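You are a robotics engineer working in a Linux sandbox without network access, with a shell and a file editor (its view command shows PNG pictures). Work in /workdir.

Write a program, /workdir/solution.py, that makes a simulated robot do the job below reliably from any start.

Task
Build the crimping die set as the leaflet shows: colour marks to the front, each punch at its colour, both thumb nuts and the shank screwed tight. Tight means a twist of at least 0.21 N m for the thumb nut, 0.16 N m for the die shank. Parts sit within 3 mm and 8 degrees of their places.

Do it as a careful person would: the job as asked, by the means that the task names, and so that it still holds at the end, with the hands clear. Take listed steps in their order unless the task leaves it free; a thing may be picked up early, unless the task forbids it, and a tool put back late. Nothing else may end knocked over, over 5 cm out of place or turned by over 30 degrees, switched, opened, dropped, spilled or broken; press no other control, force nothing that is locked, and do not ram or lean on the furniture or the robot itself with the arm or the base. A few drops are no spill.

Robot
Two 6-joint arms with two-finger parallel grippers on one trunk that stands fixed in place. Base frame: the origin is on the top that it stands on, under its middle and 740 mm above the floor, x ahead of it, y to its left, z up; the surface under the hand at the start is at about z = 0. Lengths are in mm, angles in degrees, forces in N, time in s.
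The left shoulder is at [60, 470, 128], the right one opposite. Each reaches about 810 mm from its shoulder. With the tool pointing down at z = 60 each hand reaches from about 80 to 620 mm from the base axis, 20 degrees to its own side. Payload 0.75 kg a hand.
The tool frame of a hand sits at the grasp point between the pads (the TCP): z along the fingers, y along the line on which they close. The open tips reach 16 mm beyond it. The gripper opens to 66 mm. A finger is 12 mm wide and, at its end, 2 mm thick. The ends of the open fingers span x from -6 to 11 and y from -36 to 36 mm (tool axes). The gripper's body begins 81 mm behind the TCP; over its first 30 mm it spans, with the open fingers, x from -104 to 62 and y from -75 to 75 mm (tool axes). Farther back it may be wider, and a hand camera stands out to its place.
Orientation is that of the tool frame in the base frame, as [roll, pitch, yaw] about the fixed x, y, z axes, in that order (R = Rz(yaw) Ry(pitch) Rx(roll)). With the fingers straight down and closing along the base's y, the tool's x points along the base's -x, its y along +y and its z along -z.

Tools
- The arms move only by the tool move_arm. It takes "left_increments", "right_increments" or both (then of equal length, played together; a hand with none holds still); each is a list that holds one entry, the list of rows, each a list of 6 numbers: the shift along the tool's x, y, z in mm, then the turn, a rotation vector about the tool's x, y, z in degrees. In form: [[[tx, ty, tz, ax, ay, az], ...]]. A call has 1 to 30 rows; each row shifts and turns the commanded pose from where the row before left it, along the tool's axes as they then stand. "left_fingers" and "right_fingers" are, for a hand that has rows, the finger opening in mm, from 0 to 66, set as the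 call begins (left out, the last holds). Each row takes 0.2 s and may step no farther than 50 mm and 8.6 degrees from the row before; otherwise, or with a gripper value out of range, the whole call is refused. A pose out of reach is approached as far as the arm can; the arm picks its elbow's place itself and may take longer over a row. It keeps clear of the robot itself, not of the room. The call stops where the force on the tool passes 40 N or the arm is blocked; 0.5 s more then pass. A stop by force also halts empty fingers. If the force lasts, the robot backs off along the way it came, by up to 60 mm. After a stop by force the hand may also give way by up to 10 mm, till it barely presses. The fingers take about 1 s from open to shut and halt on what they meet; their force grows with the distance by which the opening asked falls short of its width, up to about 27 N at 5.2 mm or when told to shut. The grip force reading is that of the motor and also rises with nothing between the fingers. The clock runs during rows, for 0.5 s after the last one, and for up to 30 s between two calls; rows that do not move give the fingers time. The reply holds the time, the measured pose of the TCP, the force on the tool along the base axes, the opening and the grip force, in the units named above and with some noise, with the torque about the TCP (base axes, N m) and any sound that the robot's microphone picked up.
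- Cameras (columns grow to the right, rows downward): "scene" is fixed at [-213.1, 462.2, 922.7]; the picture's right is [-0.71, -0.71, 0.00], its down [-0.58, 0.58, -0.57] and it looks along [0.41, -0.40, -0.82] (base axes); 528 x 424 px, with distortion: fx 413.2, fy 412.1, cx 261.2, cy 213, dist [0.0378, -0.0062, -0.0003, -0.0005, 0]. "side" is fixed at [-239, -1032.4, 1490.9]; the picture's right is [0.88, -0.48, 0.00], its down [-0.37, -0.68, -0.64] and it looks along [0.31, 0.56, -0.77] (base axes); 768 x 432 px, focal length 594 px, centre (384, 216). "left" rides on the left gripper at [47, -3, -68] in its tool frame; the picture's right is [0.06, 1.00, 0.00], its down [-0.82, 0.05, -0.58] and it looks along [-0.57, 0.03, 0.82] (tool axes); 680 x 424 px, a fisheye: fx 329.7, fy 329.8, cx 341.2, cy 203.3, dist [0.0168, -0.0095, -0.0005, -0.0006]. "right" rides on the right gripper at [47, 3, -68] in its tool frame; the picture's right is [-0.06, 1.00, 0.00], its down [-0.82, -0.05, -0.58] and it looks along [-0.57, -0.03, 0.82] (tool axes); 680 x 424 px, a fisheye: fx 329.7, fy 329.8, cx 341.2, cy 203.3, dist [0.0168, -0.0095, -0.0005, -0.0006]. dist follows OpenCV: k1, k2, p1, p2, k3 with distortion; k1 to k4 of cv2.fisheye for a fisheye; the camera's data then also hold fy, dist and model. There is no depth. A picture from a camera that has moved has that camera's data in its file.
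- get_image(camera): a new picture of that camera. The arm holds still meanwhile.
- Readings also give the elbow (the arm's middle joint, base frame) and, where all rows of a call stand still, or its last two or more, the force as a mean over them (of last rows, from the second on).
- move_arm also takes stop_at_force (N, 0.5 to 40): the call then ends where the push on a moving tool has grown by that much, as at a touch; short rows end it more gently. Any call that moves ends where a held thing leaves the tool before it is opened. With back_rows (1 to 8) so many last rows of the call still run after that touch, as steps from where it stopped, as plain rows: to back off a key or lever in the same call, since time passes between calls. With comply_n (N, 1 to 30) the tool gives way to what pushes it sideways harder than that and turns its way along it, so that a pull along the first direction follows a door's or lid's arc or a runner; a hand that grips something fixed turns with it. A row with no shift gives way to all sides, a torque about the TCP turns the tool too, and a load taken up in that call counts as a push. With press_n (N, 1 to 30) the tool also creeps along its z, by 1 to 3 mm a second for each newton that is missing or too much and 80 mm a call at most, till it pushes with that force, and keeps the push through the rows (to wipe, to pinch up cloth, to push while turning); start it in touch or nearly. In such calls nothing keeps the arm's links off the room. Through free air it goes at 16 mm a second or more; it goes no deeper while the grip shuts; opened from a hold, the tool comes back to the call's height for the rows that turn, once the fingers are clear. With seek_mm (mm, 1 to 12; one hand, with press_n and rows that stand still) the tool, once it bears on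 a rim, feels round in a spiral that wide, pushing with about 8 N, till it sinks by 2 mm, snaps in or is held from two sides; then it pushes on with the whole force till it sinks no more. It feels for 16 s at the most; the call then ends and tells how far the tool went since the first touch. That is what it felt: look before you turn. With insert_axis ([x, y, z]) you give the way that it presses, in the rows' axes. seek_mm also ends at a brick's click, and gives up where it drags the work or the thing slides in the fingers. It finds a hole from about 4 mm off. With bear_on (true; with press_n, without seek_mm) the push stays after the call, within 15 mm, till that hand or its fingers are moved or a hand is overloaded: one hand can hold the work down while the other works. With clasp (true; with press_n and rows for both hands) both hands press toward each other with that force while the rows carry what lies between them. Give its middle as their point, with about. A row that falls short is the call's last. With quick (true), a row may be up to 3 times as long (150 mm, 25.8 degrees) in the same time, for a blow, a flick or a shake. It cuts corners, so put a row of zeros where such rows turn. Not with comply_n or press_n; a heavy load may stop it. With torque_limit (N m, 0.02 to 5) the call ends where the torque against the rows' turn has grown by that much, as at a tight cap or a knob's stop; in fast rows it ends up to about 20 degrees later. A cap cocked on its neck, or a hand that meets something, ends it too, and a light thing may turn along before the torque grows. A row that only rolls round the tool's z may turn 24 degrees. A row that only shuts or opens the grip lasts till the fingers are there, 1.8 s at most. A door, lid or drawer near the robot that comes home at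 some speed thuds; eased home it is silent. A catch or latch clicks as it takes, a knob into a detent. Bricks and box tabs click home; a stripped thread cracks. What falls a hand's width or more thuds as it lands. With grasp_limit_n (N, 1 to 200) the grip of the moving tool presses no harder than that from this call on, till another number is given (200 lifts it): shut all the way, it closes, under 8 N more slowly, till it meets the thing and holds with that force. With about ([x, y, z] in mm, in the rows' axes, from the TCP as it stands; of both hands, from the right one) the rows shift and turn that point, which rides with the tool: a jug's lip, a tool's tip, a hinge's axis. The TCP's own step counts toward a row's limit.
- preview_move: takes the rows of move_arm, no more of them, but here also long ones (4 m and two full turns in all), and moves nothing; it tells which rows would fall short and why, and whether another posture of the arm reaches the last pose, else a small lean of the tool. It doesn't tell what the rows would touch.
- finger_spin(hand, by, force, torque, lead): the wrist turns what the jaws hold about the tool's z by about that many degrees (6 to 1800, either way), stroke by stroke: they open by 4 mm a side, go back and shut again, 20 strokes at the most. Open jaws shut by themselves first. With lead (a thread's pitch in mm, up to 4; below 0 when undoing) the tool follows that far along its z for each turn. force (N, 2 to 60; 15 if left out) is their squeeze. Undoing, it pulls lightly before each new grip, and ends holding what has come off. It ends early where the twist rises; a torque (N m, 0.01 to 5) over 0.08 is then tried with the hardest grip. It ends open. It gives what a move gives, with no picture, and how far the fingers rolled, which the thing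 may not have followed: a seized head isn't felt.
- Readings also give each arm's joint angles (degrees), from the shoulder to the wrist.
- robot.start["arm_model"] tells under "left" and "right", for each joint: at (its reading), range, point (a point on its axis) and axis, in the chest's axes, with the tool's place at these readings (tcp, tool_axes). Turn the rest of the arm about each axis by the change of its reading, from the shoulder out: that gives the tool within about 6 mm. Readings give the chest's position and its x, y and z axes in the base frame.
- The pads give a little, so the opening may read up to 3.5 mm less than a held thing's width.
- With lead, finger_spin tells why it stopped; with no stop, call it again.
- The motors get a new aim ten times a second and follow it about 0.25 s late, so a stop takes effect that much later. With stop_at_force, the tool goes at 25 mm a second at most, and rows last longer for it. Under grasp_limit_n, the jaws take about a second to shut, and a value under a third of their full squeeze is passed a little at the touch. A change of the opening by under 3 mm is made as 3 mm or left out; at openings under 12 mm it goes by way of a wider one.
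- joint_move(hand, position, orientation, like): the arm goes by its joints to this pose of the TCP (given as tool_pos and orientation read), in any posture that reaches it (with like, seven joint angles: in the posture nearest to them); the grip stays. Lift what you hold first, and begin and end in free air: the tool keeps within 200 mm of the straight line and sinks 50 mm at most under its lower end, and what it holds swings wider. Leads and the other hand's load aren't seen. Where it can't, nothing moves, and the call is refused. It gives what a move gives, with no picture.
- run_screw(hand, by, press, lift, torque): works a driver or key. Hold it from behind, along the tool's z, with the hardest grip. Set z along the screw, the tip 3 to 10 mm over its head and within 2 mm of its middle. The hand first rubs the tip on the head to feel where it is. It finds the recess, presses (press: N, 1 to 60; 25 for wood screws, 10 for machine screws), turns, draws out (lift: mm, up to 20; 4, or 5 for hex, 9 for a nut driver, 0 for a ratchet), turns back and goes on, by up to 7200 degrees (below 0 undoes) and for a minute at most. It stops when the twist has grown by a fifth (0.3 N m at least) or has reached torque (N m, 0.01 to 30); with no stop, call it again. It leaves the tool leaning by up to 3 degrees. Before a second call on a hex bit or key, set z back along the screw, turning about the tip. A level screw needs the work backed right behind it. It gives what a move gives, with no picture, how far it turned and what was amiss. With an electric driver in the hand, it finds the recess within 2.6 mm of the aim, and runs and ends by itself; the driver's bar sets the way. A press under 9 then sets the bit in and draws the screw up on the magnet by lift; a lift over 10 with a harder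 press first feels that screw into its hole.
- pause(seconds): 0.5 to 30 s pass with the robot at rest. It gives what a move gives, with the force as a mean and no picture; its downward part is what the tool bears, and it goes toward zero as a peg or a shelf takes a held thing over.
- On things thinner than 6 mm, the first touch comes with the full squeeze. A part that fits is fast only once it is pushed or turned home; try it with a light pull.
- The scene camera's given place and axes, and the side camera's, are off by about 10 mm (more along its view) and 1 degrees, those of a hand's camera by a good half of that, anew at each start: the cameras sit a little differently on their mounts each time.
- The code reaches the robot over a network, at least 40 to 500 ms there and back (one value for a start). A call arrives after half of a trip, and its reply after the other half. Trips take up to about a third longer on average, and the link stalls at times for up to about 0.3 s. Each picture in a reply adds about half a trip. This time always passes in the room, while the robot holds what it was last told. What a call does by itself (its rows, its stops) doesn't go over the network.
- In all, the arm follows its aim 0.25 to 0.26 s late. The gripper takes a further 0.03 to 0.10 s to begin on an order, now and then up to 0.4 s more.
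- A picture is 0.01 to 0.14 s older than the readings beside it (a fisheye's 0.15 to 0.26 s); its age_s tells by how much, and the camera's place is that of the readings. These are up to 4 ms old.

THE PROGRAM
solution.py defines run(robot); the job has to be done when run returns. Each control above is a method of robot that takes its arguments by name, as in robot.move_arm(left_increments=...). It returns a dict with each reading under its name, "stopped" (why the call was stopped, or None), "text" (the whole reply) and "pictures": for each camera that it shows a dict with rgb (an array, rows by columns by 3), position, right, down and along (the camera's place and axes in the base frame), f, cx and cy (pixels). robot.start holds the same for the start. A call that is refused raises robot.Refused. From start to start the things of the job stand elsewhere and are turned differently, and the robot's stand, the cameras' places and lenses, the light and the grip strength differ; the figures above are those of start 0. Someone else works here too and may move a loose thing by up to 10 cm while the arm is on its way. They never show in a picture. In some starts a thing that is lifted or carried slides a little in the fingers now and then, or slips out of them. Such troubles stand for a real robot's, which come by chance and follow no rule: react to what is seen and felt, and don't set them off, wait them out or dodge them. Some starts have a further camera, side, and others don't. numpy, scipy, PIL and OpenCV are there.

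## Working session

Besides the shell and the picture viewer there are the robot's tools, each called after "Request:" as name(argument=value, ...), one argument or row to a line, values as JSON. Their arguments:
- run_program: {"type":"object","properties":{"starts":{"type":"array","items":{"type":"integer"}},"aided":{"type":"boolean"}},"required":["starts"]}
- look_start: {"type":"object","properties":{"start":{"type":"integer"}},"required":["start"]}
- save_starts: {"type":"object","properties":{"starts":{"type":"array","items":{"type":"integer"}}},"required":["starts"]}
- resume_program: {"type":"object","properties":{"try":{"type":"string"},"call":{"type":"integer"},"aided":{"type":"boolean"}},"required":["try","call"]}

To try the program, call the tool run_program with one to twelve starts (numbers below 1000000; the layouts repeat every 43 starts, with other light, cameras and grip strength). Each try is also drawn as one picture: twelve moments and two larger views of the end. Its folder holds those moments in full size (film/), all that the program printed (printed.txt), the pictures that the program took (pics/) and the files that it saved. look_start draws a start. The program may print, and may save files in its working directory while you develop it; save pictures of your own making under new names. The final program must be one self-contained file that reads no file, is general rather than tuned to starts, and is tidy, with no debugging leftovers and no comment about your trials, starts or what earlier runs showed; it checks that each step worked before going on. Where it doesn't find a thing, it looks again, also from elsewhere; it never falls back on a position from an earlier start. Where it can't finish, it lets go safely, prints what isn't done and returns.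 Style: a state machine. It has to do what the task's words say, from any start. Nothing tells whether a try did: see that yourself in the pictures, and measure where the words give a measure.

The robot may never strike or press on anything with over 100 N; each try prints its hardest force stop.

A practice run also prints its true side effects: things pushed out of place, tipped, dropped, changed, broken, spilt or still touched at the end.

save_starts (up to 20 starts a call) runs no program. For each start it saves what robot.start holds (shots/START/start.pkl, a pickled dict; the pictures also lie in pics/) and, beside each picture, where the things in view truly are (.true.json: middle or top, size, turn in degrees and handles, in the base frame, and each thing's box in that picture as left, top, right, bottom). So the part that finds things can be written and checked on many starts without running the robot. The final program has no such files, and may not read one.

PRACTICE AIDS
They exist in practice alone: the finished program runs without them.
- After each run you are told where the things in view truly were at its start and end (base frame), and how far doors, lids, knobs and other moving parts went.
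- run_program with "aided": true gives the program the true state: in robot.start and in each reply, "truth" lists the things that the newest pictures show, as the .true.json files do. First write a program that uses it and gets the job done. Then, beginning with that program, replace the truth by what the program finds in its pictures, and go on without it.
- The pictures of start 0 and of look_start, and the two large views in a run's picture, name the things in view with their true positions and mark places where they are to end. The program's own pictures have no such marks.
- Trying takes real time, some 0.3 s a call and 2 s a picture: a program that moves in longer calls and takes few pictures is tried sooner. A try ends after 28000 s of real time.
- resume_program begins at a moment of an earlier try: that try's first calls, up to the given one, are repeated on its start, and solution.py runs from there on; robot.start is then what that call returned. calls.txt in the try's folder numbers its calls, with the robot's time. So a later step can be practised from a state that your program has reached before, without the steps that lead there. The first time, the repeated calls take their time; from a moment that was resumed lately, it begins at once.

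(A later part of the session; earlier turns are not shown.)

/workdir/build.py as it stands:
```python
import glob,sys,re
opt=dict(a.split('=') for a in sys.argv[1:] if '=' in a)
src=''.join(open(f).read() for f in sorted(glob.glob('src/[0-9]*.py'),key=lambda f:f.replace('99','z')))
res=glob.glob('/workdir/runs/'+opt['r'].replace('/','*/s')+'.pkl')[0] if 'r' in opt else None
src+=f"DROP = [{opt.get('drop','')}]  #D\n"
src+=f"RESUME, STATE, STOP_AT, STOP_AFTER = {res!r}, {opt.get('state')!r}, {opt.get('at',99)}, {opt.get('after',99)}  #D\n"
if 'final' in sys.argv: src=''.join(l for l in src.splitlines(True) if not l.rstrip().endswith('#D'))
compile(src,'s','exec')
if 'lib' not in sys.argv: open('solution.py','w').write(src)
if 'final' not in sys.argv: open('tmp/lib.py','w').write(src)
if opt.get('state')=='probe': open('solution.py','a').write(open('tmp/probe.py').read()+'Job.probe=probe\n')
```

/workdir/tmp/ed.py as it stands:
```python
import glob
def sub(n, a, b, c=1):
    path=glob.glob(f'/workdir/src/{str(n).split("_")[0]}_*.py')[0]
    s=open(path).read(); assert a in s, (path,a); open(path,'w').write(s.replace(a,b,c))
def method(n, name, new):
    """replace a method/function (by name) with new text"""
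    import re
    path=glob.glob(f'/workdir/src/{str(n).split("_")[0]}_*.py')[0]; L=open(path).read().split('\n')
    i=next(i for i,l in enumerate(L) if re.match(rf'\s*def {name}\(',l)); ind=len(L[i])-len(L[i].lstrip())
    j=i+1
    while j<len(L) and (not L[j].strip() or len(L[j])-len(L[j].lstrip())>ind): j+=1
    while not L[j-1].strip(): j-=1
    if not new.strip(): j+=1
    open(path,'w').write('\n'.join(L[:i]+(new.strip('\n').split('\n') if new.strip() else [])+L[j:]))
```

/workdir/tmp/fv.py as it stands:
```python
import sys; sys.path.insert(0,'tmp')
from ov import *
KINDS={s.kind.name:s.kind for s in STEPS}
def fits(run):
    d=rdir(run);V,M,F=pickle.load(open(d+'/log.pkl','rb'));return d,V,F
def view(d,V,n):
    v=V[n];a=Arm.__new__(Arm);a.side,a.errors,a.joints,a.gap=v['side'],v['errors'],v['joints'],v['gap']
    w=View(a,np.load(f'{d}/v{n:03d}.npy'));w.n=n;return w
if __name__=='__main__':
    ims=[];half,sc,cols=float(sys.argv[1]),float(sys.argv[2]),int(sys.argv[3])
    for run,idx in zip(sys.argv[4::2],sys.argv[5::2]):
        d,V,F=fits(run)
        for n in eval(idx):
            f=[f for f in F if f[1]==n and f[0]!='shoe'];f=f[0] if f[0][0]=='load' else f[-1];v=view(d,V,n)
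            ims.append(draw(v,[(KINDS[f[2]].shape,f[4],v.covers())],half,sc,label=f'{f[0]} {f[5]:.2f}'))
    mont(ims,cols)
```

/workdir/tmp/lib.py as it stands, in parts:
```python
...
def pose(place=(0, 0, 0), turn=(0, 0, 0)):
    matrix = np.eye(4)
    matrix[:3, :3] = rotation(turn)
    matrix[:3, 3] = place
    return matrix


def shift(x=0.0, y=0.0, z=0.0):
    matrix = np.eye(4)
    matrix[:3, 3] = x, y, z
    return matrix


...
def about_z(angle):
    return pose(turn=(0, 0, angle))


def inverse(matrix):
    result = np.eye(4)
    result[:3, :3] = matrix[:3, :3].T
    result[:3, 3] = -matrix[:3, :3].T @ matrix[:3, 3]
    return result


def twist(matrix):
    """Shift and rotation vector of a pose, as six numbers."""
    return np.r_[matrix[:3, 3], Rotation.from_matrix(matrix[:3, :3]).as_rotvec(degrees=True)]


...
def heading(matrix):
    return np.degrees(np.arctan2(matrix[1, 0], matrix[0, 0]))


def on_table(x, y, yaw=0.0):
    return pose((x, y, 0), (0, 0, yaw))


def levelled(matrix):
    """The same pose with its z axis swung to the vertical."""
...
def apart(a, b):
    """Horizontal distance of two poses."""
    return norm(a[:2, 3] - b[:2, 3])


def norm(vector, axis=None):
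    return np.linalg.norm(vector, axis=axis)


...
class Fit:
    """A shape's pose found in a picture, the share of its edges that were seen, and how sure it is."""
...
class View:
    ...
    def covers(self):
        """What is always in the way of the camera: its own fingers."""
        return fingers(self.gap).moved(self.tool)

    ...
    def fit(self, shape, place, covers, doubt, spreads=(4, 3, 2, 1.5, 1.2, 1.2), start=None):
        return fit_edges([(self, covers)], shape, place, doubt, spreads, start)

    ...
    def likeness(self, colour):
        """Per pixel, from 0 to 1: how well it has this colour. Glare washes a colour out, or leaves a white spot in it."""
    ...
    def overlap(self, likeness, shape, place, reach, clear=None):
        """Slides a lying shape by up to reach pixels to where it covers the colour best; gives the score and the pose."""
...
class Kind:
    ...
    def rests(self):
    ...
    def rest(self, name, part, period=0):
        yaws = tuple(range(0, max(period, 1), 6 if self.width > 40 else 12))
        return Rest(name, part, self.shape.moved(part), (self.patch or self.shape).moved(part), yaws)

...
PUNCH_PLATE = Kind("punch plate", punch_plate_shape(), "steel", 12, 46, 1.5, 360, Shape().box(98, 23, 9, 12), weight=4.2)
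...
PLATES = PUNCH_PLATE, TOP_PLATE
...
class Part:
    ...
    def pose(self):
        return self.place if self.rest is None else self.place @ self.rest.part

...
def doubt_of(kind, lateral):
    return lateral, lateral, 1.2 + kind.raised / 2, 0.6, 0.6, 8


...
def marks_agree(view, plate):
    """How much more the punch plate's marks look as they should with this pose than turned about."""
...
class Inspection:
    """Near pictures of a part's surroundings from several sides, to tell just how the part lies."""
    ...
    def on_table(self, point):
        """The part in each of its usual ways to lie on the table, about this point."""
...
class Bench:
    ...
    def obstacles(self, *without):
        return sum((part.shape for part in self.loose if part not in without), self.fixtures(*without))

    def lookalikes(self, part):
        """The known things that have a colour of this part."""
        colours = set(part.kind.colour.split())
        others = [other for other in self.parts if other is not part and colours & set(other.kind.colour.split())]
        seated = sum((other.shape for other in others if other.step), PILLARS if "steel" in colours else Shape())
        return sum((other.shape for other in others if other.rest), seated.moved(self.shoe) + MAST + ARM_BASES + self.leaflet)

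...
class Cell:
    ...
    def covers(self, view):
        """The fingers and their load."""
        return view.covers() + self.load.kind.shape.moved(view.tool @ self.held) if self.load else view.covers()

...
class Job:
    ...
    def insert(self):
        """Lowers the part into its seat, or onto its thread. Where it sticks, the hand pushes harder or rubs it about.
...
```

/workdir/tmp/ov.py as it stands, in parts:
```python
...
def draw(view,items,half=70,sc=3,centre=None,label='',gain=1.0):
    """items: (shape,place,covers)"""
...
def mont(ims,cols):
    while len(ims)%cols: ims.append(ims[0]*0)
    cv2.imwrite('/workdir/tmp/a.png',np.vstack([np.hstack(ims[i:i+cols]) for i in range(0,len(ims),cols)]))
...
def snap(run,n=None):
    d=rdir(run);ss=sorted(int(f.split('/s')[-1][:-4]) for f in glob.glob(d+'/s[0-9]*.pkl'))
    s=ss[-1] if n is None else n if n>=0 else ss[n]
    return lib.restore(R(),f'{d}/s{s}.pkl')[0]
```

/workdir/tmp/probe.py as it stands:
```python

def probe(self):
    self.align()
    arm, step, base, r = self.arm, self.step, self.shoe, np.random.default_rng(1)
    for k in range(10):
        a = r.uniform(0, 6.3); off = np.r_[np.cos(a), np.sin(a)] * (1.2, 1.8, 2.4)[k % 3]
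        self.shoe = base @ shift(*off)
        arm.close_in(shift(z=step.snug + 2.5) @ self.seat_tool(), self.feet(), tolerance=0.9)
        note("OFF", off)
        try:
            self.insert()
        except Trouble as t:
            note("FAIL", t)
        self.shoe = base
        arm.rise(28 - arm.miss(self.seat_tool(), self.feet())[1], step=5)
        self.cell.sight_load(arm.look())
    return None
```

```bash
cd /workdir; cat src/3_vision.py; cat src/4_parts.py; cat tmp/ov.py
```

```text
# ---------------------------------------------------------------- the hand cameras

WIDTH, HEIGHT = 680, 424
FOCAL, CENTRE = np.array([329.7, 329.8]), np.array([341.2, 203.3])
DISTORTION = np.array([-0.0006, -0.0005, -0.0095, 0.0168, 1.0])
MOUNTS = {"left": pose((47, -2.9, -68.25), (-28.07, -26.45, 83.62)), "right": pose((47, 2.9, -69), (-26.9, -28.5, 90.2))}


def project(points):
    """Pixels of points in the camera's frame."""
    out = np.hypot(points[..., 0], points[..., 1]) + 1e-9
    angle = np.arctan2(out, points[..., 2])
    return CENTRE + FOCAL * points[..., :2] * (angle * np.polyval(DISTORTION, np.minimum(angle, 1.4) ** 2) / out)[..., None]


def rays(pixels):
    """Unit directions of pixels in the camera's frame."""
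    flat = (np.asarray(pixels, float) - CENTRE) / FOCAL
    angle = bent = norm(flat, -1) + 1e-9
    for _ in range(4):
        angle = bent / np.polyval(DISTORTION, angle ** 2)
    return np.concatenate([flat * (np.sin(angle) / bent)[..., None], np.cos(angle)[..., None]], -1)


PIXELS = np.dstack(np.meshgrid(np.arange(WIDTH), np.arange(HEIGHT)))
GRID = 4
GRID_RAYS = rays(np.dstack(np.meshgrid(np.arange(1.5, WIDTH, GRID), np.arange(1.5, HEIGHT, GRID))))


def in_picture(pixels, border=4):
    return ((pixels > border) & (pixels < (WIDTH - border, HEIGHT - border))).all(-1) & (norm(pixels - CENTRE, -1) < 335)


def sample(image, pixels):
    grid = pixels.reshape(len(pixels), -1, 2).astype(np.float32)
    values = cv2.remap(image, grid, None, cv2.INTER_LINEAR, borderMode=cv2.BORDER_REPLICATE)
    return values.reshape(pixels.shape[:-1] + image.shape[2:])


def nearest_edges(lab, pixels, normals, spread):
    """For each pixel, the offset along its normal to the likeliest edge, and that edge's strength."""
    steps = np.arange(-2 * spread - 1.5, 2 * spread + 1.51, 0.5)
    along = normals[:, ::-1] * (1, -1)
    probes = (pixels[:, None, None] + steps[:, None, None] * normals[:, None, None]
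              + np.array([-1.0, 0.0, 1.0])[:, None] * along[:, None, None])
    profile = sample(lab, probes).mean(2)
    slope = norm(profile[:, 3:] - profile[:, :-3], 2) / 1.5
    steps = (steps[3:] + steps[:-3]) / 2
    before, here, after = slope[:, :-2], slope[:, 1:-1], slope[:, 2:]
    score = ((here >= before) & (here > after)) * np.sqrt(np.minimum(here, 12)) * np.exp(-0.5 * (steps[1:-1] / spread) ** 2)
    best = np.arange(len(score)), score.argmax(1)
    a, b, c = before[best], here[best], after[best]
    offset = steps[1:-1][best[1]] + 0.5 * np.clip(0.5 * (a - c) / np.minimum(a - 2 * b + c, -1e-6), -0.5, 0.5)
    return offset, (score[best] > 0) * np.clip((b - 1) / 3, 0, 1)


@dataclass
class Fit:
    """A shape's pose found in a picture, the share of its edges that were seen, and how sure it is."""
    pose: np.ndarray
    support: float = 0.0
    count: int = 0
    information: np.ndarray = field(default_factory=lambda: np.zeros((6, 6)))


def fit_edges(sights, shape, place, doubt, spreads, start=None):
    """Fits a shape's edges to pictures, each with what covers it. doubt is the error expected of place, in its own axes."""
    prior = np.diag(1 / np.square(doubt, dtype=float))
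    guess = place if start is None else start
    for spread in spreads:
        errors = np.vstack([view.edge_errors(shape, guess, covers, spread) for view, covers in sights])
        if len(errors) < 8:
            return Fit(place)
        offset, strength, jacobian = errors[:, 0], errors[:, 1], errors[:, 2:]
        strayed, step = twist(inverse(place) @ guess), np.zeros(6)
        for _ in range(4):
            weight = 2 * strength / (1 + ((offset - jacobian @ step) / (0.4 * spread)) ** 2) ** 2
            information = jacobian.T @ (jacobian * weight[:, None])
            step = np.linalg.solve(information + prior, jacobian.T @ (weight * offset) - prior @ strayed)
        guess = guess @ untwist(step)
    support = ((abs(offset - jacobian @ step) < 0.8) & (strength > 0.2)).mean()
    return Fit(guess, support, len(errors), information)


class View:
    """A picture from a hand camera, with the joint angles at which it was taken."""

    def __init__(self, arm, rgb):
        self.arm, self.rgb, self.joints, self.gap = arm, rgb, arm.joints, arm.gap
        self.correction = np.eye(4)         # of the hand's place, by what the picture shows

    @property
    def tool(self):
        return self.correction @ self.arm.tool_at(self.joints)

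    @property
    def camera(self):
        return self.tool @ self.arm.mount

    @cached_property
    def lab(self):
        lab = cv2.cvtColor(self.rgb.astype(np.float32) / 255, cv2.COLOR_RGB2Lab) * np.float32([1, 1.3, 1.3])
        return cv2.GaussianBlur(lab, (0, 0), 0.7)

    def pixels(self, points):
        return project(apply(inverse(self.camera), points))

    def ground(self, pixels, height=0.0):
        """Where the pixels' rays meet a level plane."""
        camera = self.camera
        direction = rays(pixels) @ camera[:3, :3].T
        return camera[:3, 3] + direction * ((height - camera[2, 3]) / np.minimum(direction[..., 2], -1e-3))[..., None]

    def covers(self):
        """What is always in the way of the camera: its own fingers."""
        return fingers(self.gap).moved(self.tool)

    def visible(self, shape, place, covers):
        """The shape's edge samples, in its own frame, that the camera sees past the covers."""
        camera = self.camera
        eye = apply(inverse(place), camera[:3, 3])
        points, tangents = shape.outline(eye)
        world = apply(place, points)
        keep = in_picture(project(apply(inverse(camera), world)))
        points, tangents, world = points[keep], tangents[keep], world[keep]
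        keep = ~(shape.hides(eye, points) | covers.hides(camera[:3, 3], world, grow=0.6))
        return points[keep], tangents[keep]

    def image_edges(self, place, points, tangents):
        relative = inverse(self.camera) @ place
        pixels = project(apply(relative, points))
        along = unit(project(apply(relative, points + 0.2 * tangents)) - pixels)
        return pixels, along[:, ::-1] * (-1, 1)

    def slide(self, shape, place, covers, reach):
        """Swings a pose about the camera, by up to reach pixels, to where its edges lie best on the picture's."""
        points, tangents = self.visible(shape, place, covers)
        if len(points) < 8:
            return place
        pixels, normals = self.image_edges(place, points[::1 + len(points) // 250], tangents[::1 + len(points) // 250])
        smooth = cv2.GaussianBlur(self.lab, (0, 0), 1.6)
        shifts = np.array(list(product(range(-reach, reach + 1, 2), repeat=2)))
        gx, gy = (sample(cv2.Sobel(smooth, -1, i, 1 - i) / 8, pixels[:, None] + shifts) for i in (1, 0))
        nx, ny = normals.T[:, :, None, None]
        score = np.clip(norm(gx * nx + gy * ny, 2) - norm(gx * ny - gy * nx, 2), 0, 2.5).mean(0)
        score *= 1 - 0.15 * (norm(shifts, 1) / reach) ** 2
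        middle, camera = pixels.mean(0), self.camera
        swing = pose(turn=np.degrees(np.cross(rays(middle), rays(middle + shifts[score.argmax()]))))
        return camera @ swing @ inverse(camera) @ place

    def edge_errors(self, shape, place, covers, spread):
        """Per visible edge sample: the picture's edge's offset and strength, and how a change of pose moves the sample."""
        points, tangents = self.visible(shape, place, covers)
        if not len(points):
            return np.zeros((0, 8))
        pixels, normals = self.image_edges(place, points, tangents)
        relative = inverse(self.camera) @ place
        nudged = np.array([apply(relative @ untwist(nudge), points) for nudge in np.eye(6) * 1e-3])
        return np.column_stack([*nearest_edges(self.lab, pixels, normals, spread), ((project(nudged) - pixels) * normals).sum(2).T / 1e-3])

    def fit(self, shape, place, covers, doubt, spreads=(4, 3, 2, 1.5, 1.2, 1.2), start=None):
        return fit_edges([(self, covers)], shape, place, doubt, spreads, start)

# ---------------------------------------------------------------- the parts

@dataclass(frozen=True, eq=False)
class Rest:
    """A way in which a part lies on the table. Its frame is level, on the table under the part's middle."""
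    name: str
    part: np.ndarray        # the part's pose in that frame
    shape: Shape
    patch: Shape
    yaws: tuple             # the headings that look different


@dataclass(frozen=True, eq=False)
class Kind:
    """A kind of part: how it looks, where it is pinched, and how it may be turned without a change."""
    name: str
    shape: Shape
    colour: str
    height: float
    width: float            # across the fingers
    pinch: float            # height of the finger tips over its foot
    period: int = 0         # turn about its z after which it looks the same; 0 for a round part
    patch: Shape = None     # the piece of it that has the colour, if not all
    reversible: bool = False
    slant: float = 0.0      # of its axis, when it lies on its side
    raised: float = 0.0     # how high its foot usually is when it stands
    weight: float = 0.5     # in N

    @cached_property
    def rests(self):
        turns = [("upright", np.eye(4), self.period)]
        if self.period == 0:
            turns.append(("lying", about_y(90 + self.slant), 180 if self.reversible else 360))
        elif self.width < 30:
            turns += [("on its side", about_x(90), 360), ("on end", about_y(90), 360)]
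        if not self.reversible and not self.raised:
            turns.append(("upside down", about_y(180), self.period))
        rests = []
        for name, turn, period in turns:
            part = turn @ shift(z=-self.height / 2)
            part = shift(z=self.raised * (name == "upright") - self.shape.moved(part).bounds[:, 0, 2].min()) @ part
            rests.append(self.rest(name, part, period))
        return rests

    def rest(self, name, part, period=0):
        yaws = tuple(range(0, max(period, 1), 6 if self.width > 40 else 12))
        return Rest(name, part, self.shape.moved(part), (self.patch or self.shape).moved(part), yaws)

    @property
    def table_rests(self):
        """The ways in which it can be set down: a punch, that is raised in its rack, topples off its tip."""
        return self.rests[bool(self.raised):]


ANVIL = Kind("anvil", anvil_shape(), "black and steel", 24, 20, 12, 180, weight=1.5)
GUIDE = Kind("strip guide", guide_shape(), "brass", 19, 14, 5, 180)
POST = Kind("stop post", Shape().drum(7.3, 0, 40).circle(3.3, 39).circle(3.3, 1), "orange", 40, 14, 22, reversible=True)
SPRING = Kind("spring", Shape().drum(15.4, 1.7, 48.2).circle(7.8, 48.2).circle(7.8, 1.7).box(8, 8, 0, 50), "blue", 50, 30, 28, reversible=True)
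BUSH = Kind("guide bush", Shape().drum(16.6, 0, 5.2).rod(11.6, 5.2, 27).circle(11.6, 27).circle(8.2, 27).circle(8.2, 0),
            "brass", 27, 23, 10, slant=10.5)
PUNCH_PLATE = Kind("punch plate", punch_plate_shape(), "steel", 12, 46, 1.5, 360, Shape().box(98, 23, 9, 12), weight=4.2)
PUNCH_SHAPE = Shape().drum(8.5, 34, 44).rod(4.7, 5, 34).rod(2, 0, 5, top=4.7)
PUNCHES = [Kind(colour + " punch", PUNCH_SHAPE, colour, 44, 17, 35.5, patch=Shape().rod(8.5, 34, 44), slant=-7.8, raised=4)
           for colour in ("red", "yellow", "green")]
TOP_PLATE = Kind("top plate", plate_shape(10, 8.5).rod(3.95, 10, 21).circle(3, 22), "black", 22, 46, 1.5, 180, weight=3.6)
PLATES = PUNCH_PLATE, TOP_PLATE
NUT = Kind("thumb nut", nut_shape(), "steel", 16, 30, 5, patch=Shape().rod(15.6, 13, 16))
SHANK = Kind("shank", shank_shape(), "steel", 40, 26, 14)
RACK = Kind("rack", Shape().block(61, 22, 0, 30, spacing=6), "wood", 30, 44, 0, 180)


@dataclass(eq=False)
class Part:
    """A part, and where it is known to be: lying at a place, or with rest None in a hand or on the shoe."""
    kind: Kind
    rest: Rest = None
    place: np.ndarray = None
    step: "Step" = None     # the step that put it on the shoe; its place is then in the shoe's frame
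    score: float = 0.0
    cramped: bool = False   # whether it takes a narrow opening or an odd grasp to get at it
    searches: int = 0       # how often it was looked for in vain

    @property
    def pose(self):
        return self.place if self.rest is None else self.place @ self.rest.part

    @property
    def shape(self):
        return self.kind.shape.moved(self.pose)


@dataclass(frozen=True, eq=False)
class Step:
    """A step of the leaflet: a part and its seat in the shoe's frame."""
    kind: Kind
    seat: np.ndarray
    entry: float            # height over the seat at which the part starts to engage
    snug: float             # height at which the fit gets close
    torque: float = 0.0     # that it has to be screwed to, in N m
    host: Kind = None       # the part that takes it, if not the shoe
    drop: float = 0.0       # height from which it may be let slide home

    def holds(self, placed):
        """Whether a part with this pose in the shoe's frame is in this seat, or on its thread."""
        off = inverse(self.seat) @ placed
        facing = not self.kind.period or (heading(off) + 8) % self.kind.period < 16
        return facing and off[2, 2] > 0.99 and norm(off[:2, 3]) < 3.5 and -4 < off[2, 3] < 3.5 + THREAD_LENGTH * bool(self.torque)


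def over_pillars(kind, z, snug, torque=0.0):
    return [Step(kind, shift(x, 0, z), PILLAR_TOP - z, snug - z, torque) for x in (-PILLAR_X, PILLAR_X)]


STEPS = [
    Step(ANVIL, shift(0, 0, SHOE_TOP), 6, 6),
    *(Step(GUIDE, shift(0, y, SHOE_TOP), 12, 12) for y in (-38, 38)),
    *(Step(POST, shift(x, 0, SHOE_TOP), 12, 12) for x in (-48, 48)),
    *over_pillars(SPRING, SHOE_TOP, PILLAR_SHOULDER),
    *over_pillars(BUSH, 72, PILLAR_SHOULDER),
    Step(PUNCH_PLATE, shift(0, 0, 77), PILLAR_TOP - 77, 22),
    *(Step(kind, shift(x, 0, 55), 34, 30, host=PUNCH_PLATE, drop=3) for kind, x in zip(PUNCHES, (-PUNCH_PITCH, 0, PUNCH_PITCH))),
    Step(TOP_PLATE, shift(0, 0, 99), PILLAR_TOP - 99, PILLAR_SHOULDER - 99),
    *over_pillars(NUT, 109, PILLAR_TOP, torque=0.21),
    Step(SHANK, shift(0, 0, 109), 12, 12, torque=0.16, host=TOP_PLATE),
]


import sys,glob; sys.path.insert(0,'tmp')
from lib import *
import lib
lib.note=lambda *a:None
class R: pass
def rdir(run): return glob.glob(f'/workdir/runs/{run}*')[0]
def state(run,n):
    """job snapshot right after view n was taken, and the view"""
    d=rdir(run);V=pickle.load(open(d+'/log.pkl','rb'))[0];v=V[n]
    ss=sorted(int(f.split('/s')[-1][:-4]) for f in glob.glob(d+'/s[0-9]*.pkl'))
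    for s in ss:
        job,name=lib.restore(R(),f'{d}/s{s}.pkl')
        if max(a.t for a in job.cell.arms)>v['t']+1e-3: break
        prev=job,name
    job=prev[0] if PREV[0] else job
    a=[a for a in job.cell.arms if a.side==v['side']][0];a.joints,a.gap=v['joints'],v['gap']
    w=View(a,np.load(f'{d}/v{n:03d}.npy'));w.n=n
    return job,w
PREV=[False]
def draw(view,items,half=70,sc=3,centre=None,label='',gain=1.0):
    """items: (shape,place,covers)"""
    sh,pl,_=items[0]
    c=view.pixels(apply(pl,np.vstack(sh.corners)).mean(0)) if centre is None else np.array(centre,float)
    M=np.float32([[-sc,0,sc*(c[0]+half)],[0,-sc,sc*(c[1]+half)]])
    im=cv2.warpAffine(np.clip(view.rgb[...,::-1]*gain,0,255).astype(np.uint8),M,(int(2*half*sc),)*2,flags=cv2.INTER_CUBIC)
    for (sh,pl,cov),col in zip(items,((0,255,0),(255,0,255),(255,255,0))):
        p,_=view.visible(sh,pl,cov)
        for q in view.pixels(apply(pl,p)): cv2.circle(im,tuple(np.round((M@np.r_[q,1])*8).astype(int).tolist()),9,col,-1,cv2.LINE_AA,3)
    cv2.putText(im,f'{view.n} {label}',(4,16),0,.5,(0,255,255),2);return im
def mont(ims,cols):
    while len(ims)%cols: ims.append(ims[0]*0)
    cv2.imwrite('/workdir/tmp/a.png',np.vstack([np.hstack(ims[i:i+cols]) for i in range(0,len(ims),cols)]))
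if __name__=='__main__':
    ims=[];half,sc,cols=float(sys.argv[1]),float(sys.argv[2]),int(sys.argv[3])
    for run,idx in zip(sys.argv[4::2],sys.argv[5::2]):
        for n in eval(idx):
            job,v=state(run,n);p=job.part
            P=v.tool@job.cell.held if job.cell.load else job.shoe@p.place if p.step else p.pose if p.rest else p.place
            it=[(p.kind.shape,P,v.covers())]
            if job.cell.load and job.shoe is not None and not job.move.rest: it.append((job.bench.assembly(),job.shoe,job.cell.covers(v)))
            ims.append(draw(v,it,half,sc))
    mont(ims,cols)
def snap(run,n=None):
    d=rdir(run);ss=sorted(int(f.split('/s')[-1][:-4]) for f in glob.glob(d+'/s[0-9]*.pkl'))
    s=ss[-1] if n is None else n if n>=0 else ss[n]
    return lib.restore(R(),f'{d}/s{s}.pkl')[0]
```

```bash
cd /workdir; cat > tmp/t60.py <<'E'
import sys; sys.path.insert(0,'tmp')
from fv import *
np.set_printoptions(precision=1,suppress=True)
d,V,F=fits('054_start6')
for n in range(100,122):
    t=[x for x in (V[n]['truth'] or []) if 'punch plate' in str(x.get('name'))]
    fs=[(f[0],f[2],f[4][:3,3].round(1),round(heading(f[4]),1),round(f[5],2)) for f in F if f[1]==n and f[0]!='shoe']
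    print(n,V[n]['side'],[(x.get('middle'),x.get('turn')) for x in t][:1],fs)
print(t[:1])
E
python tmp/t60.py; grep -n "identify punch plate" -B12 -A25 runs/054_start6*/notes.txt | head -70 | cut -c1-200
```

```text
100 right [(None, None)] [('load', 'guide bush', array([ 257.7, -232.4,  117.6]), np.float64(-27.2), np.float64(0.75))]
101 right [(None, None)] [('load', 'guide bush', array([ 258.2, -232.8,   73.7]), np.float64(-27.4), np.float64(0.66))]
102 right [(None, None)] [('seated', 'guide bush', array([ 257.8, -233.4,   76. ]), np.float64(-26.8), np.float64(0.58))]
103 left [(None, None)] [('part', 'punch plate', array([514.8,  73.3,   3.1]), np.float64(-91.7), np.float64(0.93))]
104 left [(None, None)] [('part', 'punch plate', array([508.3,  68.8,   6.1]), np.float64(86.5), np.float64(0.03))]
105 left [(None, None)] [('part', 'punch plate', array([506.8,  64.1,   6.5]), np.float64(-93.6), np.float64(0.03))]
106 left [(None, None)] []
107 left [(None, None)] []
108 left [(None, None)] []
109 left [(None, None)] [('part', 'punch plate', array([440.9,  68. ,   2.2]), np.float64(-87.0), np.float64(0.65))]
110 left [(None, None)] [('part', 'punch plate', array([441. ,  68. ,   2.2]), np.float64(-87.0), np.float64(0.6))]
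111 left [(None, None)] [('load', 'punch plate', array([441.8,  66.5,  50.8]), np.float64(-86.7), np.float64(0.54))]
112 left [(None, None)] [('load', 'punch plate', array([150.8,  -2.6,  63.3]), np.float64(-90.2), np.float64(0.55))]
113 right [(None, None)] [('part', 'punch plate', array([151.1,  -2. ,   2.1]), np.float64(-89.9), np.float64(0.57))]
114 right [(None, None)] [('part', 'punch plate', array([151.4,  -2.3,   1.9]), np.float64(-90.0), np.float64(0.48))]
115 right [(None, None)] [('load', 'punch plate', array([150.5,  -0.6,  50.3]), np.float64(-89.7), np.float64(0.46))]
116 right [(None, None)] [('load', 'punch plate', array([ 200.5, -195.8,  153.8]), np.float64(-101.9), np.float64(0.46))]
117 right [(None, None)] [('load', 'punch plate', array([ 325.5, -225.7,  151.5]), np.float64(-101.8), np.float64(0.46))]
118 right [(None, None)] [('load', 'punch plate', array([ 273.5, -158.2,  161.7]), np.float64(-101.6), np.float64(0.47))]
119 right [(None, None)] [('load', 'punch plate', array([ 150.3, -107.2,   60.6]), np.float64(-90.3), np.float64(0.46))]
120 right [(None, None)] [('part', 'punch plate', array([ 150.1, -108.2,    2.1]), np.float64(-90.1), np.float64(0.58))]
121 right [(None, None)] [('part', 'punch plate', array([ 150.3, -108.6,    1.8]), np.float64(-90.2), np.float64(0.48))]
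[{'name': 'punch plate', 'centre': [150.0, -133.0, 6.0], 'size': [196.0, 46.0, 12.0], 'yaw': -90.0, 'tilt': 0, 'foot_top_z': [0.0, 12.0]}]
359-  part 104 punch plate upright 0.00 0.03 156 [  4.7  -6.4   2.9  -4.5   3.  178.1]
360-TROUBLE the punch plate is no longer seen under the fingers
361-== recover t=923 calls=545
362-== choose t=933 calls=551
363-plan punch plate upright [514.8  73.3] left 11.65 upright [150.  22.   0.] [-78.5  22.  102.5  -3.1  41.6  18.4]
364-== approach t=933 calls=551
365-  part 105 punch plate upright 0.00 0.03 154 [ 9.5 -7.8  3.3 -2.2 -3.  -1.9]
366-TROUBLE the punch plate is not where it was
367-== recover t=937 calls=554
368-== choose t=941 calls=556
369-== search t=941 calls=556
370-found punch plate upright 0.71 [443.9  43.8   1.9] -86.97
371:identify punch plate [107, 108] [('upright', 0.5), ('upright', 0.49), ('upright', 0.29), ('upside down', 0.22), ('upside down', 0.1), ('upside down', 0.07), ('upside down', 0.07)]
372-== choose t=955 calls=563
373-plan punch plate upright [440.8  66.9] left 11.28 upright [150.   0.   0.] [-80.1  32.4  83.7   0.5  61.7  14.4]
374-== approach t=955 calls=563
375-  part 109 punch plate upright 0.86 0.65 154 [-1.   0.2  0.9 -0.1 -0.1  0. ]
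376-   close n1.4/6.0 n1.1/-0.6
377-  part 110 punch plate upright 0.86 0.60 154 [-0.1  0.1 -0.1 -0.3 -0.1  0. ]
378-   close g1.0/4.3 g0.6/3.1 g0.1/1.0
379-== grasp t=975 calls=571
380-   lower g0.6/10.2:1 g0.7/3.4:2 g0.6/1.0:1
381-  gap [3.1 6.6 3.3 1.  1.  3.3] 45.80 46.00 33.10 [ 1.4 -0.4  2.3  0.2  0.1 -0. ]
382-== lift t=981 calls=575
383-  load 111 1.10 0.54 1.10 0.54 155 [ 0.2 -0.2  0.4  0.7 -0.4 -0.2]
384-== set_down t=985 calls=578
385-  load 112 1.10 0.55 1.10 0.55 155 [ 0.1 -0.  -0.   0.4 -0.   0. ]
386-   lower n1.6/65.6:-0 g0.6/58.6:-1 g0.5/51.8:0 g0.5/45.2:-0 g0.8/38.3:-0 g0.6/31.0:-0 g0.6/23.8:-1 g0.4/17.1:-1 g0.5/9.6:-2 g1.1/7.4:1 g1.0/6.9:6
387-== choose t=1016 calls=596
388-plan punch plate upright [150.   0.] right 0.63 None [ 273.4 -158.4   77. ] [ 55.8   9.5 104.3  -2.   67.8 -25.7]
389-== approach t=1016 calls=596
390-  part 113 punch plate upright 0.75 0.57 157 [2.  1.1 2.1 0.  0.1 0.1]
391-   close n1.0/6.0 g0.6/-0.0
392-  part 114 punch plate upright 0.76 0.48 158 [ 0.3  0.3 -0.3 -0.  -0.  -0.1]
393-   close g0.4/4.5 g1.1/2.4 g0.8/0.0
394-== grasp t=1034 calls=605
395-   lower g0.2/8.9:3 g0.6/1.7:1 g1.5/-1.2:1
396-  gap [2.9 6.6 3.2 0.8 0.5 2.5] 45.80 46.00 33.30 [1.2 0.9 1.4 0.1 0.1 0.4]
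```

```bash
cd /workdir; cat > tmp/t61.py <<'E'
import sys; sys.path.insert(0,'tmp')
from fv import *
np.set_printoptions(precision=1,suppress=True)
d,V,F=fits('054_start6')
for n in (106,107,108,109):
    print(n,[(x['centre'],x['yaw']) for x in V[n]['truth'] if x['name']=='punch plate'])
K=PUNCH_PLATE;rest=K.rests[0];ims=[]
for n in (107,108,109,110,113,114):
    v=view(d,V,n);base=on_table(440.8,66.9,-87) if n<112 else on_table(151,-2,-90)
    row=[]
    for s in (-48,-24,0,24,48):
        p=base@shift(s,0,0)
        f=v.fit(rest.shape,p,v.covers(),doubt_of(K,6),(3,2,1.5,1.2,1.2))
        row.append(f'{s}: {f.support:.2f}/{f.count} c{v.overlap(v.likeness(K.colour),rest.patch,f.pose,3)[0]:.2f} {f.pose[:2,3]}')
        if s==24:ff=f
    print(n,' | '.join(row))
    ims.append(draw(v,[(rest.shape,ff.pose,v.covers())],230,0.9))
mont(ims,3)
E
python tmp/t61.py; grep -n "def punch_plate_shape" -A16 src/2_shapes.py; grep -n "def plate_shape" -A10 src/2_shapes.py
```

```text
106 [([444.0, 40.0, 6.0], -87.0)]
107 [([444.0, 40.0, 6.0], -87.0)]
108 [([444.0, 40.0, 6.0], -87.0)]
109 [([444.0, 40.0, 6.0], -87.0)]
107 -48: 0.36/136 c0.61 [439.  116.8] | -24: 0.47/171 c0.75 [440.4  92.1] | 0: 0.62/183 c0.81 [441.7  68.1] | 24: 0.89/209 c0.82 [442.7  43.8] | 48: 0.51/240 c0.79 [444.1  20.3]
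108 -48: 0.31/194 c0.71 [439.2 112.4] | -24: 0.43/198 c0.76 [439.8  91. ] | 0: 0.56/207 c0.79 [440.8  66.9] | 24: 0.86/225 c0.81 [442.3  43.1] | 48: 0.49/241 c0.71 [443.3  19.1]
109 -48: 0.39/88 c0.65 [438.6 114.1] | -24: 0.53/120 c0.76 [439.7  91.9] | 0: 0.64/154 c0.84 [440.9  67.9] | 24: 0.97/162 c0.85 [442.2  44.1] | 48: 0.56/190 c0.81 [443.4  20.1]
110 -48: 0.37/90 c0.67 [438.7 113.9] | -24: 0.48/121 c0.75 [439.8  92. ] | 0: 0.60/154 c0.85 [441.1  68. ] | 24: 0.88/165 c0.86 [442.4  44.1] | 48: 0.54/195 c0.83 [443.6  19.9]
113 -48: 0.27/196 c0.68 [151.   42.6] | -24: 0.38/176 c0.70 [151.   22.2] | 0: 0.57/157 c0.75 [151.1  -2.1] | 24: 0.87/136 c0.78 [151.1 -26.1] | 48: 0.60/102 c0.67 [151.1 -49.6]
114 -48: 0.23/205 c0.70 [151.4  44.7] | -24: 0.33/178 c0.73 [151.4  21.7] | 0: 0.48/158 c0.76 [151.4  -2.3] | 24: 0.76/141 c0.76 [151.4 -26.3] | 48: 0.52/108 c0.67 [151.4 -50.2]
231:def punch_plate_shape():
232-    shape = plate_shape(12, 12.1)
233-    for x in (-PUNCH_PITCH, 0, PUNCH_PITCH):
234-        shape.circle(5, 12, x).rectangle(6.7, 3.9, 12, x, -16.5)
235-    return shape
236-
237-
238-def nut_shape():
239-    shape = Shape().rod(16, 5, 15).circle(15.1, 5).circle(15.4, 16).circle(4.2, 16).box(10, 10, 15, 16)
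240-    return shape.rod(8, 0, 5).circle(8, 0).circle(4.2, 0)
241-
242-
243-def shank_shape():
244-    shape = Shape().drum(13, 0, 20).rod(10.5, 20, 28).rod(13, 28, 37).circle(13, 28)
245-    return shape.rod(13, 37, 40, top=11.3).circle(11.3, 40).circle(3.8, 0)
246-
247-
224:def plate_shape(thickness, bore):
225-    shape = Shape().block(98, 23, 0, thickness, spacing=6)
226-    for x, z in product((-PILLAR_X, PILLAR_X), (0, thickness)):
227-        shape.circle(bore, z, x)
228-    return shape
229-
230-
231-def punch_plate_shape():
232-    shape = plate_shape(12, 12.1)
233-    for x in (-PUNCH_PITCH, 0, PUNCH_PITCH):
234-        shape.circle(5, 12, x).rectangle(6.7, 3.9, 12, x, -16.5)
```

View /workdir/tmp/a.png

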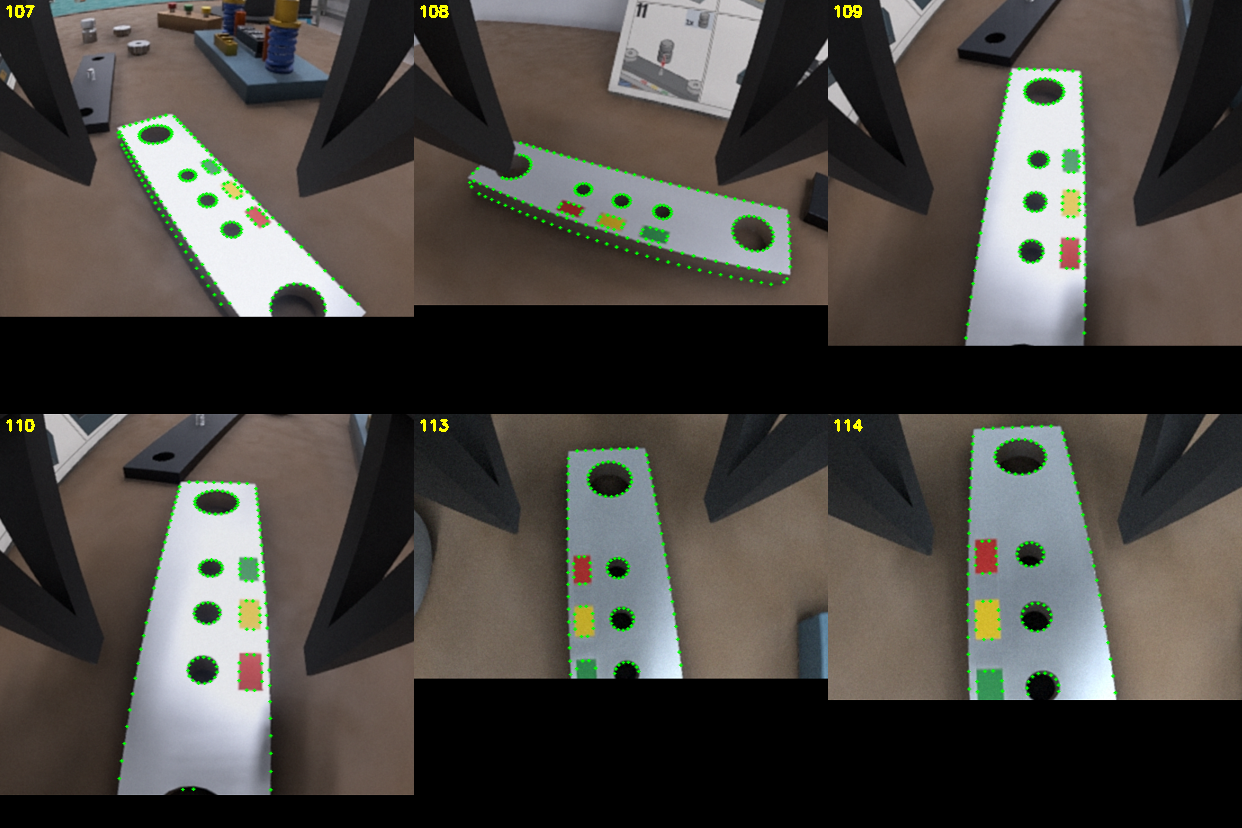

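```bash
cd /workdir/tmp; cat > e.py <<'E'
from ed import *
method('4b','fit_lying','''
def fit_lying(view, kind, rest, place, covers):
    """Fits a part that lies about at this place; where its ends differ, it is tried both ways round.

    A plate that matches only in part is also tried farther along itself: its long edges and like holes match there too.
    """
    def fitted(start):
        return view.fit(rest.shape, start, covers, doubt_of(kind, 6), (3, 2, 1.5, 1.2, 1.2))

    def either_way(start):
        fit = fitted(start)
        if max(rest.yaws) < 180:
            return fit
        other = fitted(fit.pose @ about_z(180))
        if kind is PUNCH_PLATE and rest.name == "upright" and abs(agreement := marks_agree(view, fit.pose)) > 0.5:
            return fit if agreement > 0 else other
        return max(fit, other, key=lambda option: option.support)

    first = either_way(place)
    if kind not in PLATES or not 0.35 < first.support < 0.8:
        return first
    best = max((either_way(first.pose @ shift(*along * rest.part[:3, 0])) for along in range(-48, 49, 6)), key=lambda option: option.support)
    return best if best.support > first.support + 0.1 and best.count > first.count / 2 else first
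''')
E
python e.py; cd ..; python build.py lib; cat > tmp/t62.py <<'E'
import sys,time; sys.path.insert(0,'tmp')
from fv import *
np.set_printoptions(precision=1,suppress=True)
for dd in sorted(glob.glob('/workdir/runs/*/log.pkl')):
    run=dd.split('/')[-2]
    try: d,V,F=fits(run)
    except Exception as e: continue
    out=[]
    for f in F:
        if f[0]=='part' and 'plate' in f[2] and f[3]=='upright' and f[5]>0.3:
            try: v=view(d,V,f[1])
            except Exception: continue
            K=KINDS[f[2]];rest=K.rests[0];t=time.time()
            tr=[x for x in (V[f[1]]['truth'] or []) if x['name']==f[2]]
            p=levelled(f[4]@inverse(rest.part))
            g=fit_lying(v,K,rest,p,v.covers());dt=time.time()-t
            s=f'{f[2][0]}{f[5]:.2f}'
            if apart(g.pose,p)>3: s+=f'->MOVED {apart(g.pose,p):.0f} {g.support:.2f} err {norm(g.pose[:2,3]-tr[0]["centre"][:2]) if tr else -1:.0f} {dt:.1f}s'
            # recovery from shifted starts
            bad=[x for x in (-30,-24,-13,11,24,33) if apart(fit_lying(v,K,rest,g.pose@shift(x),v.covers()).pose,g.pose)>3]
            if bad: s+=f'(miss{bad})'
            out.append(s)
    if out: print(run,' '.join(out),flush=True)
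E
timeout 560 python tmp/t62.py
```

```text
040_start1 p0.95(miss[33]) p0.85(miss[33]) p0.96(miss[33]) p0.85(miss[33]) t0.97 t0.96
040_start3 p0.92(miss[33]) p0.83(miss[33]) t0.94 t0.92
040_start4 p0.97 p0.82(miss[-30]) t0.95 t0.94
040_start6 p0.92(miss[33]) p0.85(miss[33]) p0.97 p0.85(miss[-30]) t0.95 t0.95
040_start7 p0.94(miss[33]) p0.90(miss[33]) t0.97 t0.94
040_start8 p0.92(miss[-30]) p0.81(miss[-30]) t1.00 t0.96
042_start10 p0.95 p0.84 p0.88(miss[33]) p0.81(miss[33]) t0.97 t0.99
042_start11 p0.92(miss[33]) p0.88(miss[33]) t0.94 t0.96
042_start12 p0.97(miss[-30]) p0.89(miss[-30]) t0.95 t0.93
042_start13 p0.97(miss[33]) p0.89(miss[33]) t0.95 t0.97
042_start14 p0.95(miss[-30, -13]) p0.81
042_start15 p0.97 p0.84(miss[-30])
049_start26 p0.98(miss[-30]) p0.93(miss[-30]) t0.88 t0.87 t0.93 t0.88 t0.92 t0.96 t0.91
049_start29 p0.99(miss[33]) p0.88(miss[33]) t0.99 t0.98
054_start15 p0.97(miss[-30]) p0.85(miss[-30]) t0.97 t0.99
054_start29 p0.96(miss[33]) p0.88(miss[33]) t0.97 t0.95 t0.95 t0.94 t0.95
054_start30 p0.98(miss[-30, -13]) p0.88 t0.96 t0.90
054_start43 p0.88(miss[33]) p0.81(miss[33]) t0.99 t0.97
054_start6 p0.93(miss[33]) p0.65->MOVED 24 0.97 err 5 0.4s(miss[-30, 33]) p0.60->MOVED 24 0.91 err 5 0.5s(miss[-30, 33]) p0.57->MOVED 24 0.87 err 1 0.5s(miss[-30]) p0.48->MOVED 24 0.76 err 1 0.5s(miss[-30]) p0.58->MOVED 24 0.91 err 1 0.5s(miss[-30]) p0.48->MOVED 24 0.77 err 0 0.5s(miss[-30]) p0.59->MOVED 24 0.89 err 1 0.5s(miss[-30]) p0.49->MOVED 24 0.77 err 1 0.5s(miss[-30])
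054_start8 p0.94(miss[-30]) p0.84(miss[-30]) t0.97 t0.96
```

```bash
cd /workdir; cat > tmp/t63.py <<'E'
import sys,time; sys.path.insert(0,'tmp')
from fv import *
np.set_printoptions(precision=1,suppress=True)
for run in ('040_start1','042_start14','054_start30','054_start6'):
    d,V,F=fits(run);k=0
    for f in F:
        if f[0]=='part' and 'punch plate' in f[2] and f[3]=='upright' and f[5]>0.3 and k<2:
            k+=1
            v=view(d,V,f[1]);K=KINDS[f[2]];rest=K.rests[0]
            g=fit_lying(v,K,rest,levelled(f[4]@inverse(rest.part)),v.covers())
            o=[]
            for x in (-42,-36,-30,-18,-13,-8,8,13,18,30,33,40,48):
                h=fit_lying(v,K,rest,g.pose@shift(x),v.covers())
                if apart(h.pose,g.pose)>3:
                    f0=v.fit(rest.shape,g.pose@shift(x),v.covers(),doubt_of(K,6),(3,2,1.5,1.2,1.2))
                    o.append(f'{x}:{f0.support:.2f}>{h.support:.2f}@{twist(inverse(g.pose)@h.pose)[[0,5]]}')
            print(run,f[1],' '.join(o))
E
timeout 560 python tmp/t63.py
```

```text
040_start1 109 18:0.35>0.35@[18.4 -0. ] 33:0.33>0.33@[32.5 -0. ] 40:0.31>0.31@[37.8 -0. ]
040_start1 110 30:0.35>0.35@[30. -0.] 33:0.34>0.34@[32.9 -0.1] 40:0.32>0.32@[38.  -0.1]
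042_start14 119 -42:0.33>0.33@[-41.8   0. ] -36:0.31>0.31@[-34.8   0. ] -30:0.34>0.34@[-30.   0.] -13:0.35>0.35@[-13.8   0. ]
042_start14 120 -42:0.31>0.31@[-42.2   0. ] -36:0.30>0.30@[ -35.2 -180. ] -18:0.33>0.33@[-19.5   0. ]
054_start30 105 -42:0.31>0.31@[-44.3   0. ] -36:0.31>0.31@[-34.8   0. ] -30:0.34>0.34@[-30.6   0. ] -13:0.34>0.34@[-13.8   0.1]
054_start30 106 -42:0.30>0.30@[-44.2  -0. ] -36:0.30>0.30@[-36.3   0. ]
054_start6 103 18:0.35>0.35@[14.7 -0.1] 33:0.35>0.35@[32.6 -0. ] 40:0.33>0.33@[37.7 -0.1]
054_start6 109 -36:0.34>0.34@[-36.9  -0.1] -30:0.34>0.34@[-32.   -0.1] 30:0.35>0.35@[29.3 -0.1] 33:0.34>0.34@[32.7 -0.1] 40:0.29>0.29@[38.5 -0. ]
```

```bash
cd /workdir/tmp; cat > e.py <<'E'
from ed import *
sub('4b','not 0.35 < first.support < 0.8','not 0.22 < first.support < 0.8')
E
python e.py; cd ..; python build.py lib; timeout 500 python tmp/t63.py; cat > tmp/t64.py <<'E'
import sys,time; sys.path.insert(0,'tmp')
from fv import *
np.set_printoptions(precision=1,suppress=True)
d,V,F=fits('054_start6');job=snap('054_start6',556);part=[p for p in job.bench.parts if p.kind is lib.PUNCH_PLATE][0]
vs=[view(d,V,n) for n in (107,108)];t=time.time()
I=Inspection(part.kind,vs,job.bench.obstacles(part),job.bench.lookalikes(part))
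o=sorted(I.on_table(np.array([443.9,43.8,12])),key=lambda o:-o.score)
print([(x.rest.name,round(x.score,2),x.place[:2,3],round(heading(x.place))) for x in o[:8]],time.time()-t)
E
python tmp/t64.py
```

```text
040_start1 109 
040_start1 110 
042_start14 119 
042_start14 120 
054_start30 105 
054_start30 106 
054_start6 103 
054_start6 109 
[('upright', np.float64(0.76), array([442.3,  43.1]), -87), ('upright', np.float64(0.75), array([442.3,  43.1]), -87), ('upside down', np.float64(0.67), array([442.8,  43.7]), 93), ('upright', np.float64(0.49), array([443. ,  67.8]), -90), ('upright', np.float64(0.29), array([443.1,  67.6]), -84), ('upside down', np.float64(0.29), array([440.3,  57.8]), -84), ('upside down', np.float64(0.23), array([449.4,  66.1]), -87), ('upright', np.float64(0.13), array([441.2,  67.2]), -79)] 6.027565240859985
```

```bash
cd /workdir/tmp; cat > e.py <<'E'
from ed import *
sub('4b','''        if kind is PUNCH_PLATE and rest.name == "upright" and abs(agreement := marks_agree(view, fit.pose)) > 0.5:
            return fit if agreement > 0 else other
''','''        if kind is PUNCH_PLATE and rest.name != "askew" and abs(agreement := marks_agree(view, fit.pose)) > 0.5:
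            return Fit(start) if rest.name == "upside down" else fit if agreement > 0 else other
''')
E
python e.py; cd ..; python build.py lib; python tmp/t64.py; python build.py after=14; cp -r src tmp/src_055
```

```text
[('upright', np.float64(0.76), array([442.3,  43.1]), -87), ('upright', np.float64(0.75), array([442.3,  43.1]), -87), ('upright', np.float64(0.49), array([443. ,  67.8]), -90), ('upside down', np.float64(0.44), array([441.8,  65.3]), -87), ('upright', np.float64(0.29), array([443.1,  67.6]), -84), ('upside down', np.float64(0.29), array([440.3,  57.8]), -84), ('upside down', np.float64(0.23), array([449.4,  66.1]), -87), ('upright', np.float64(0.13), array([441.2,  67.2]), -79)] 5.9976887702941895
```

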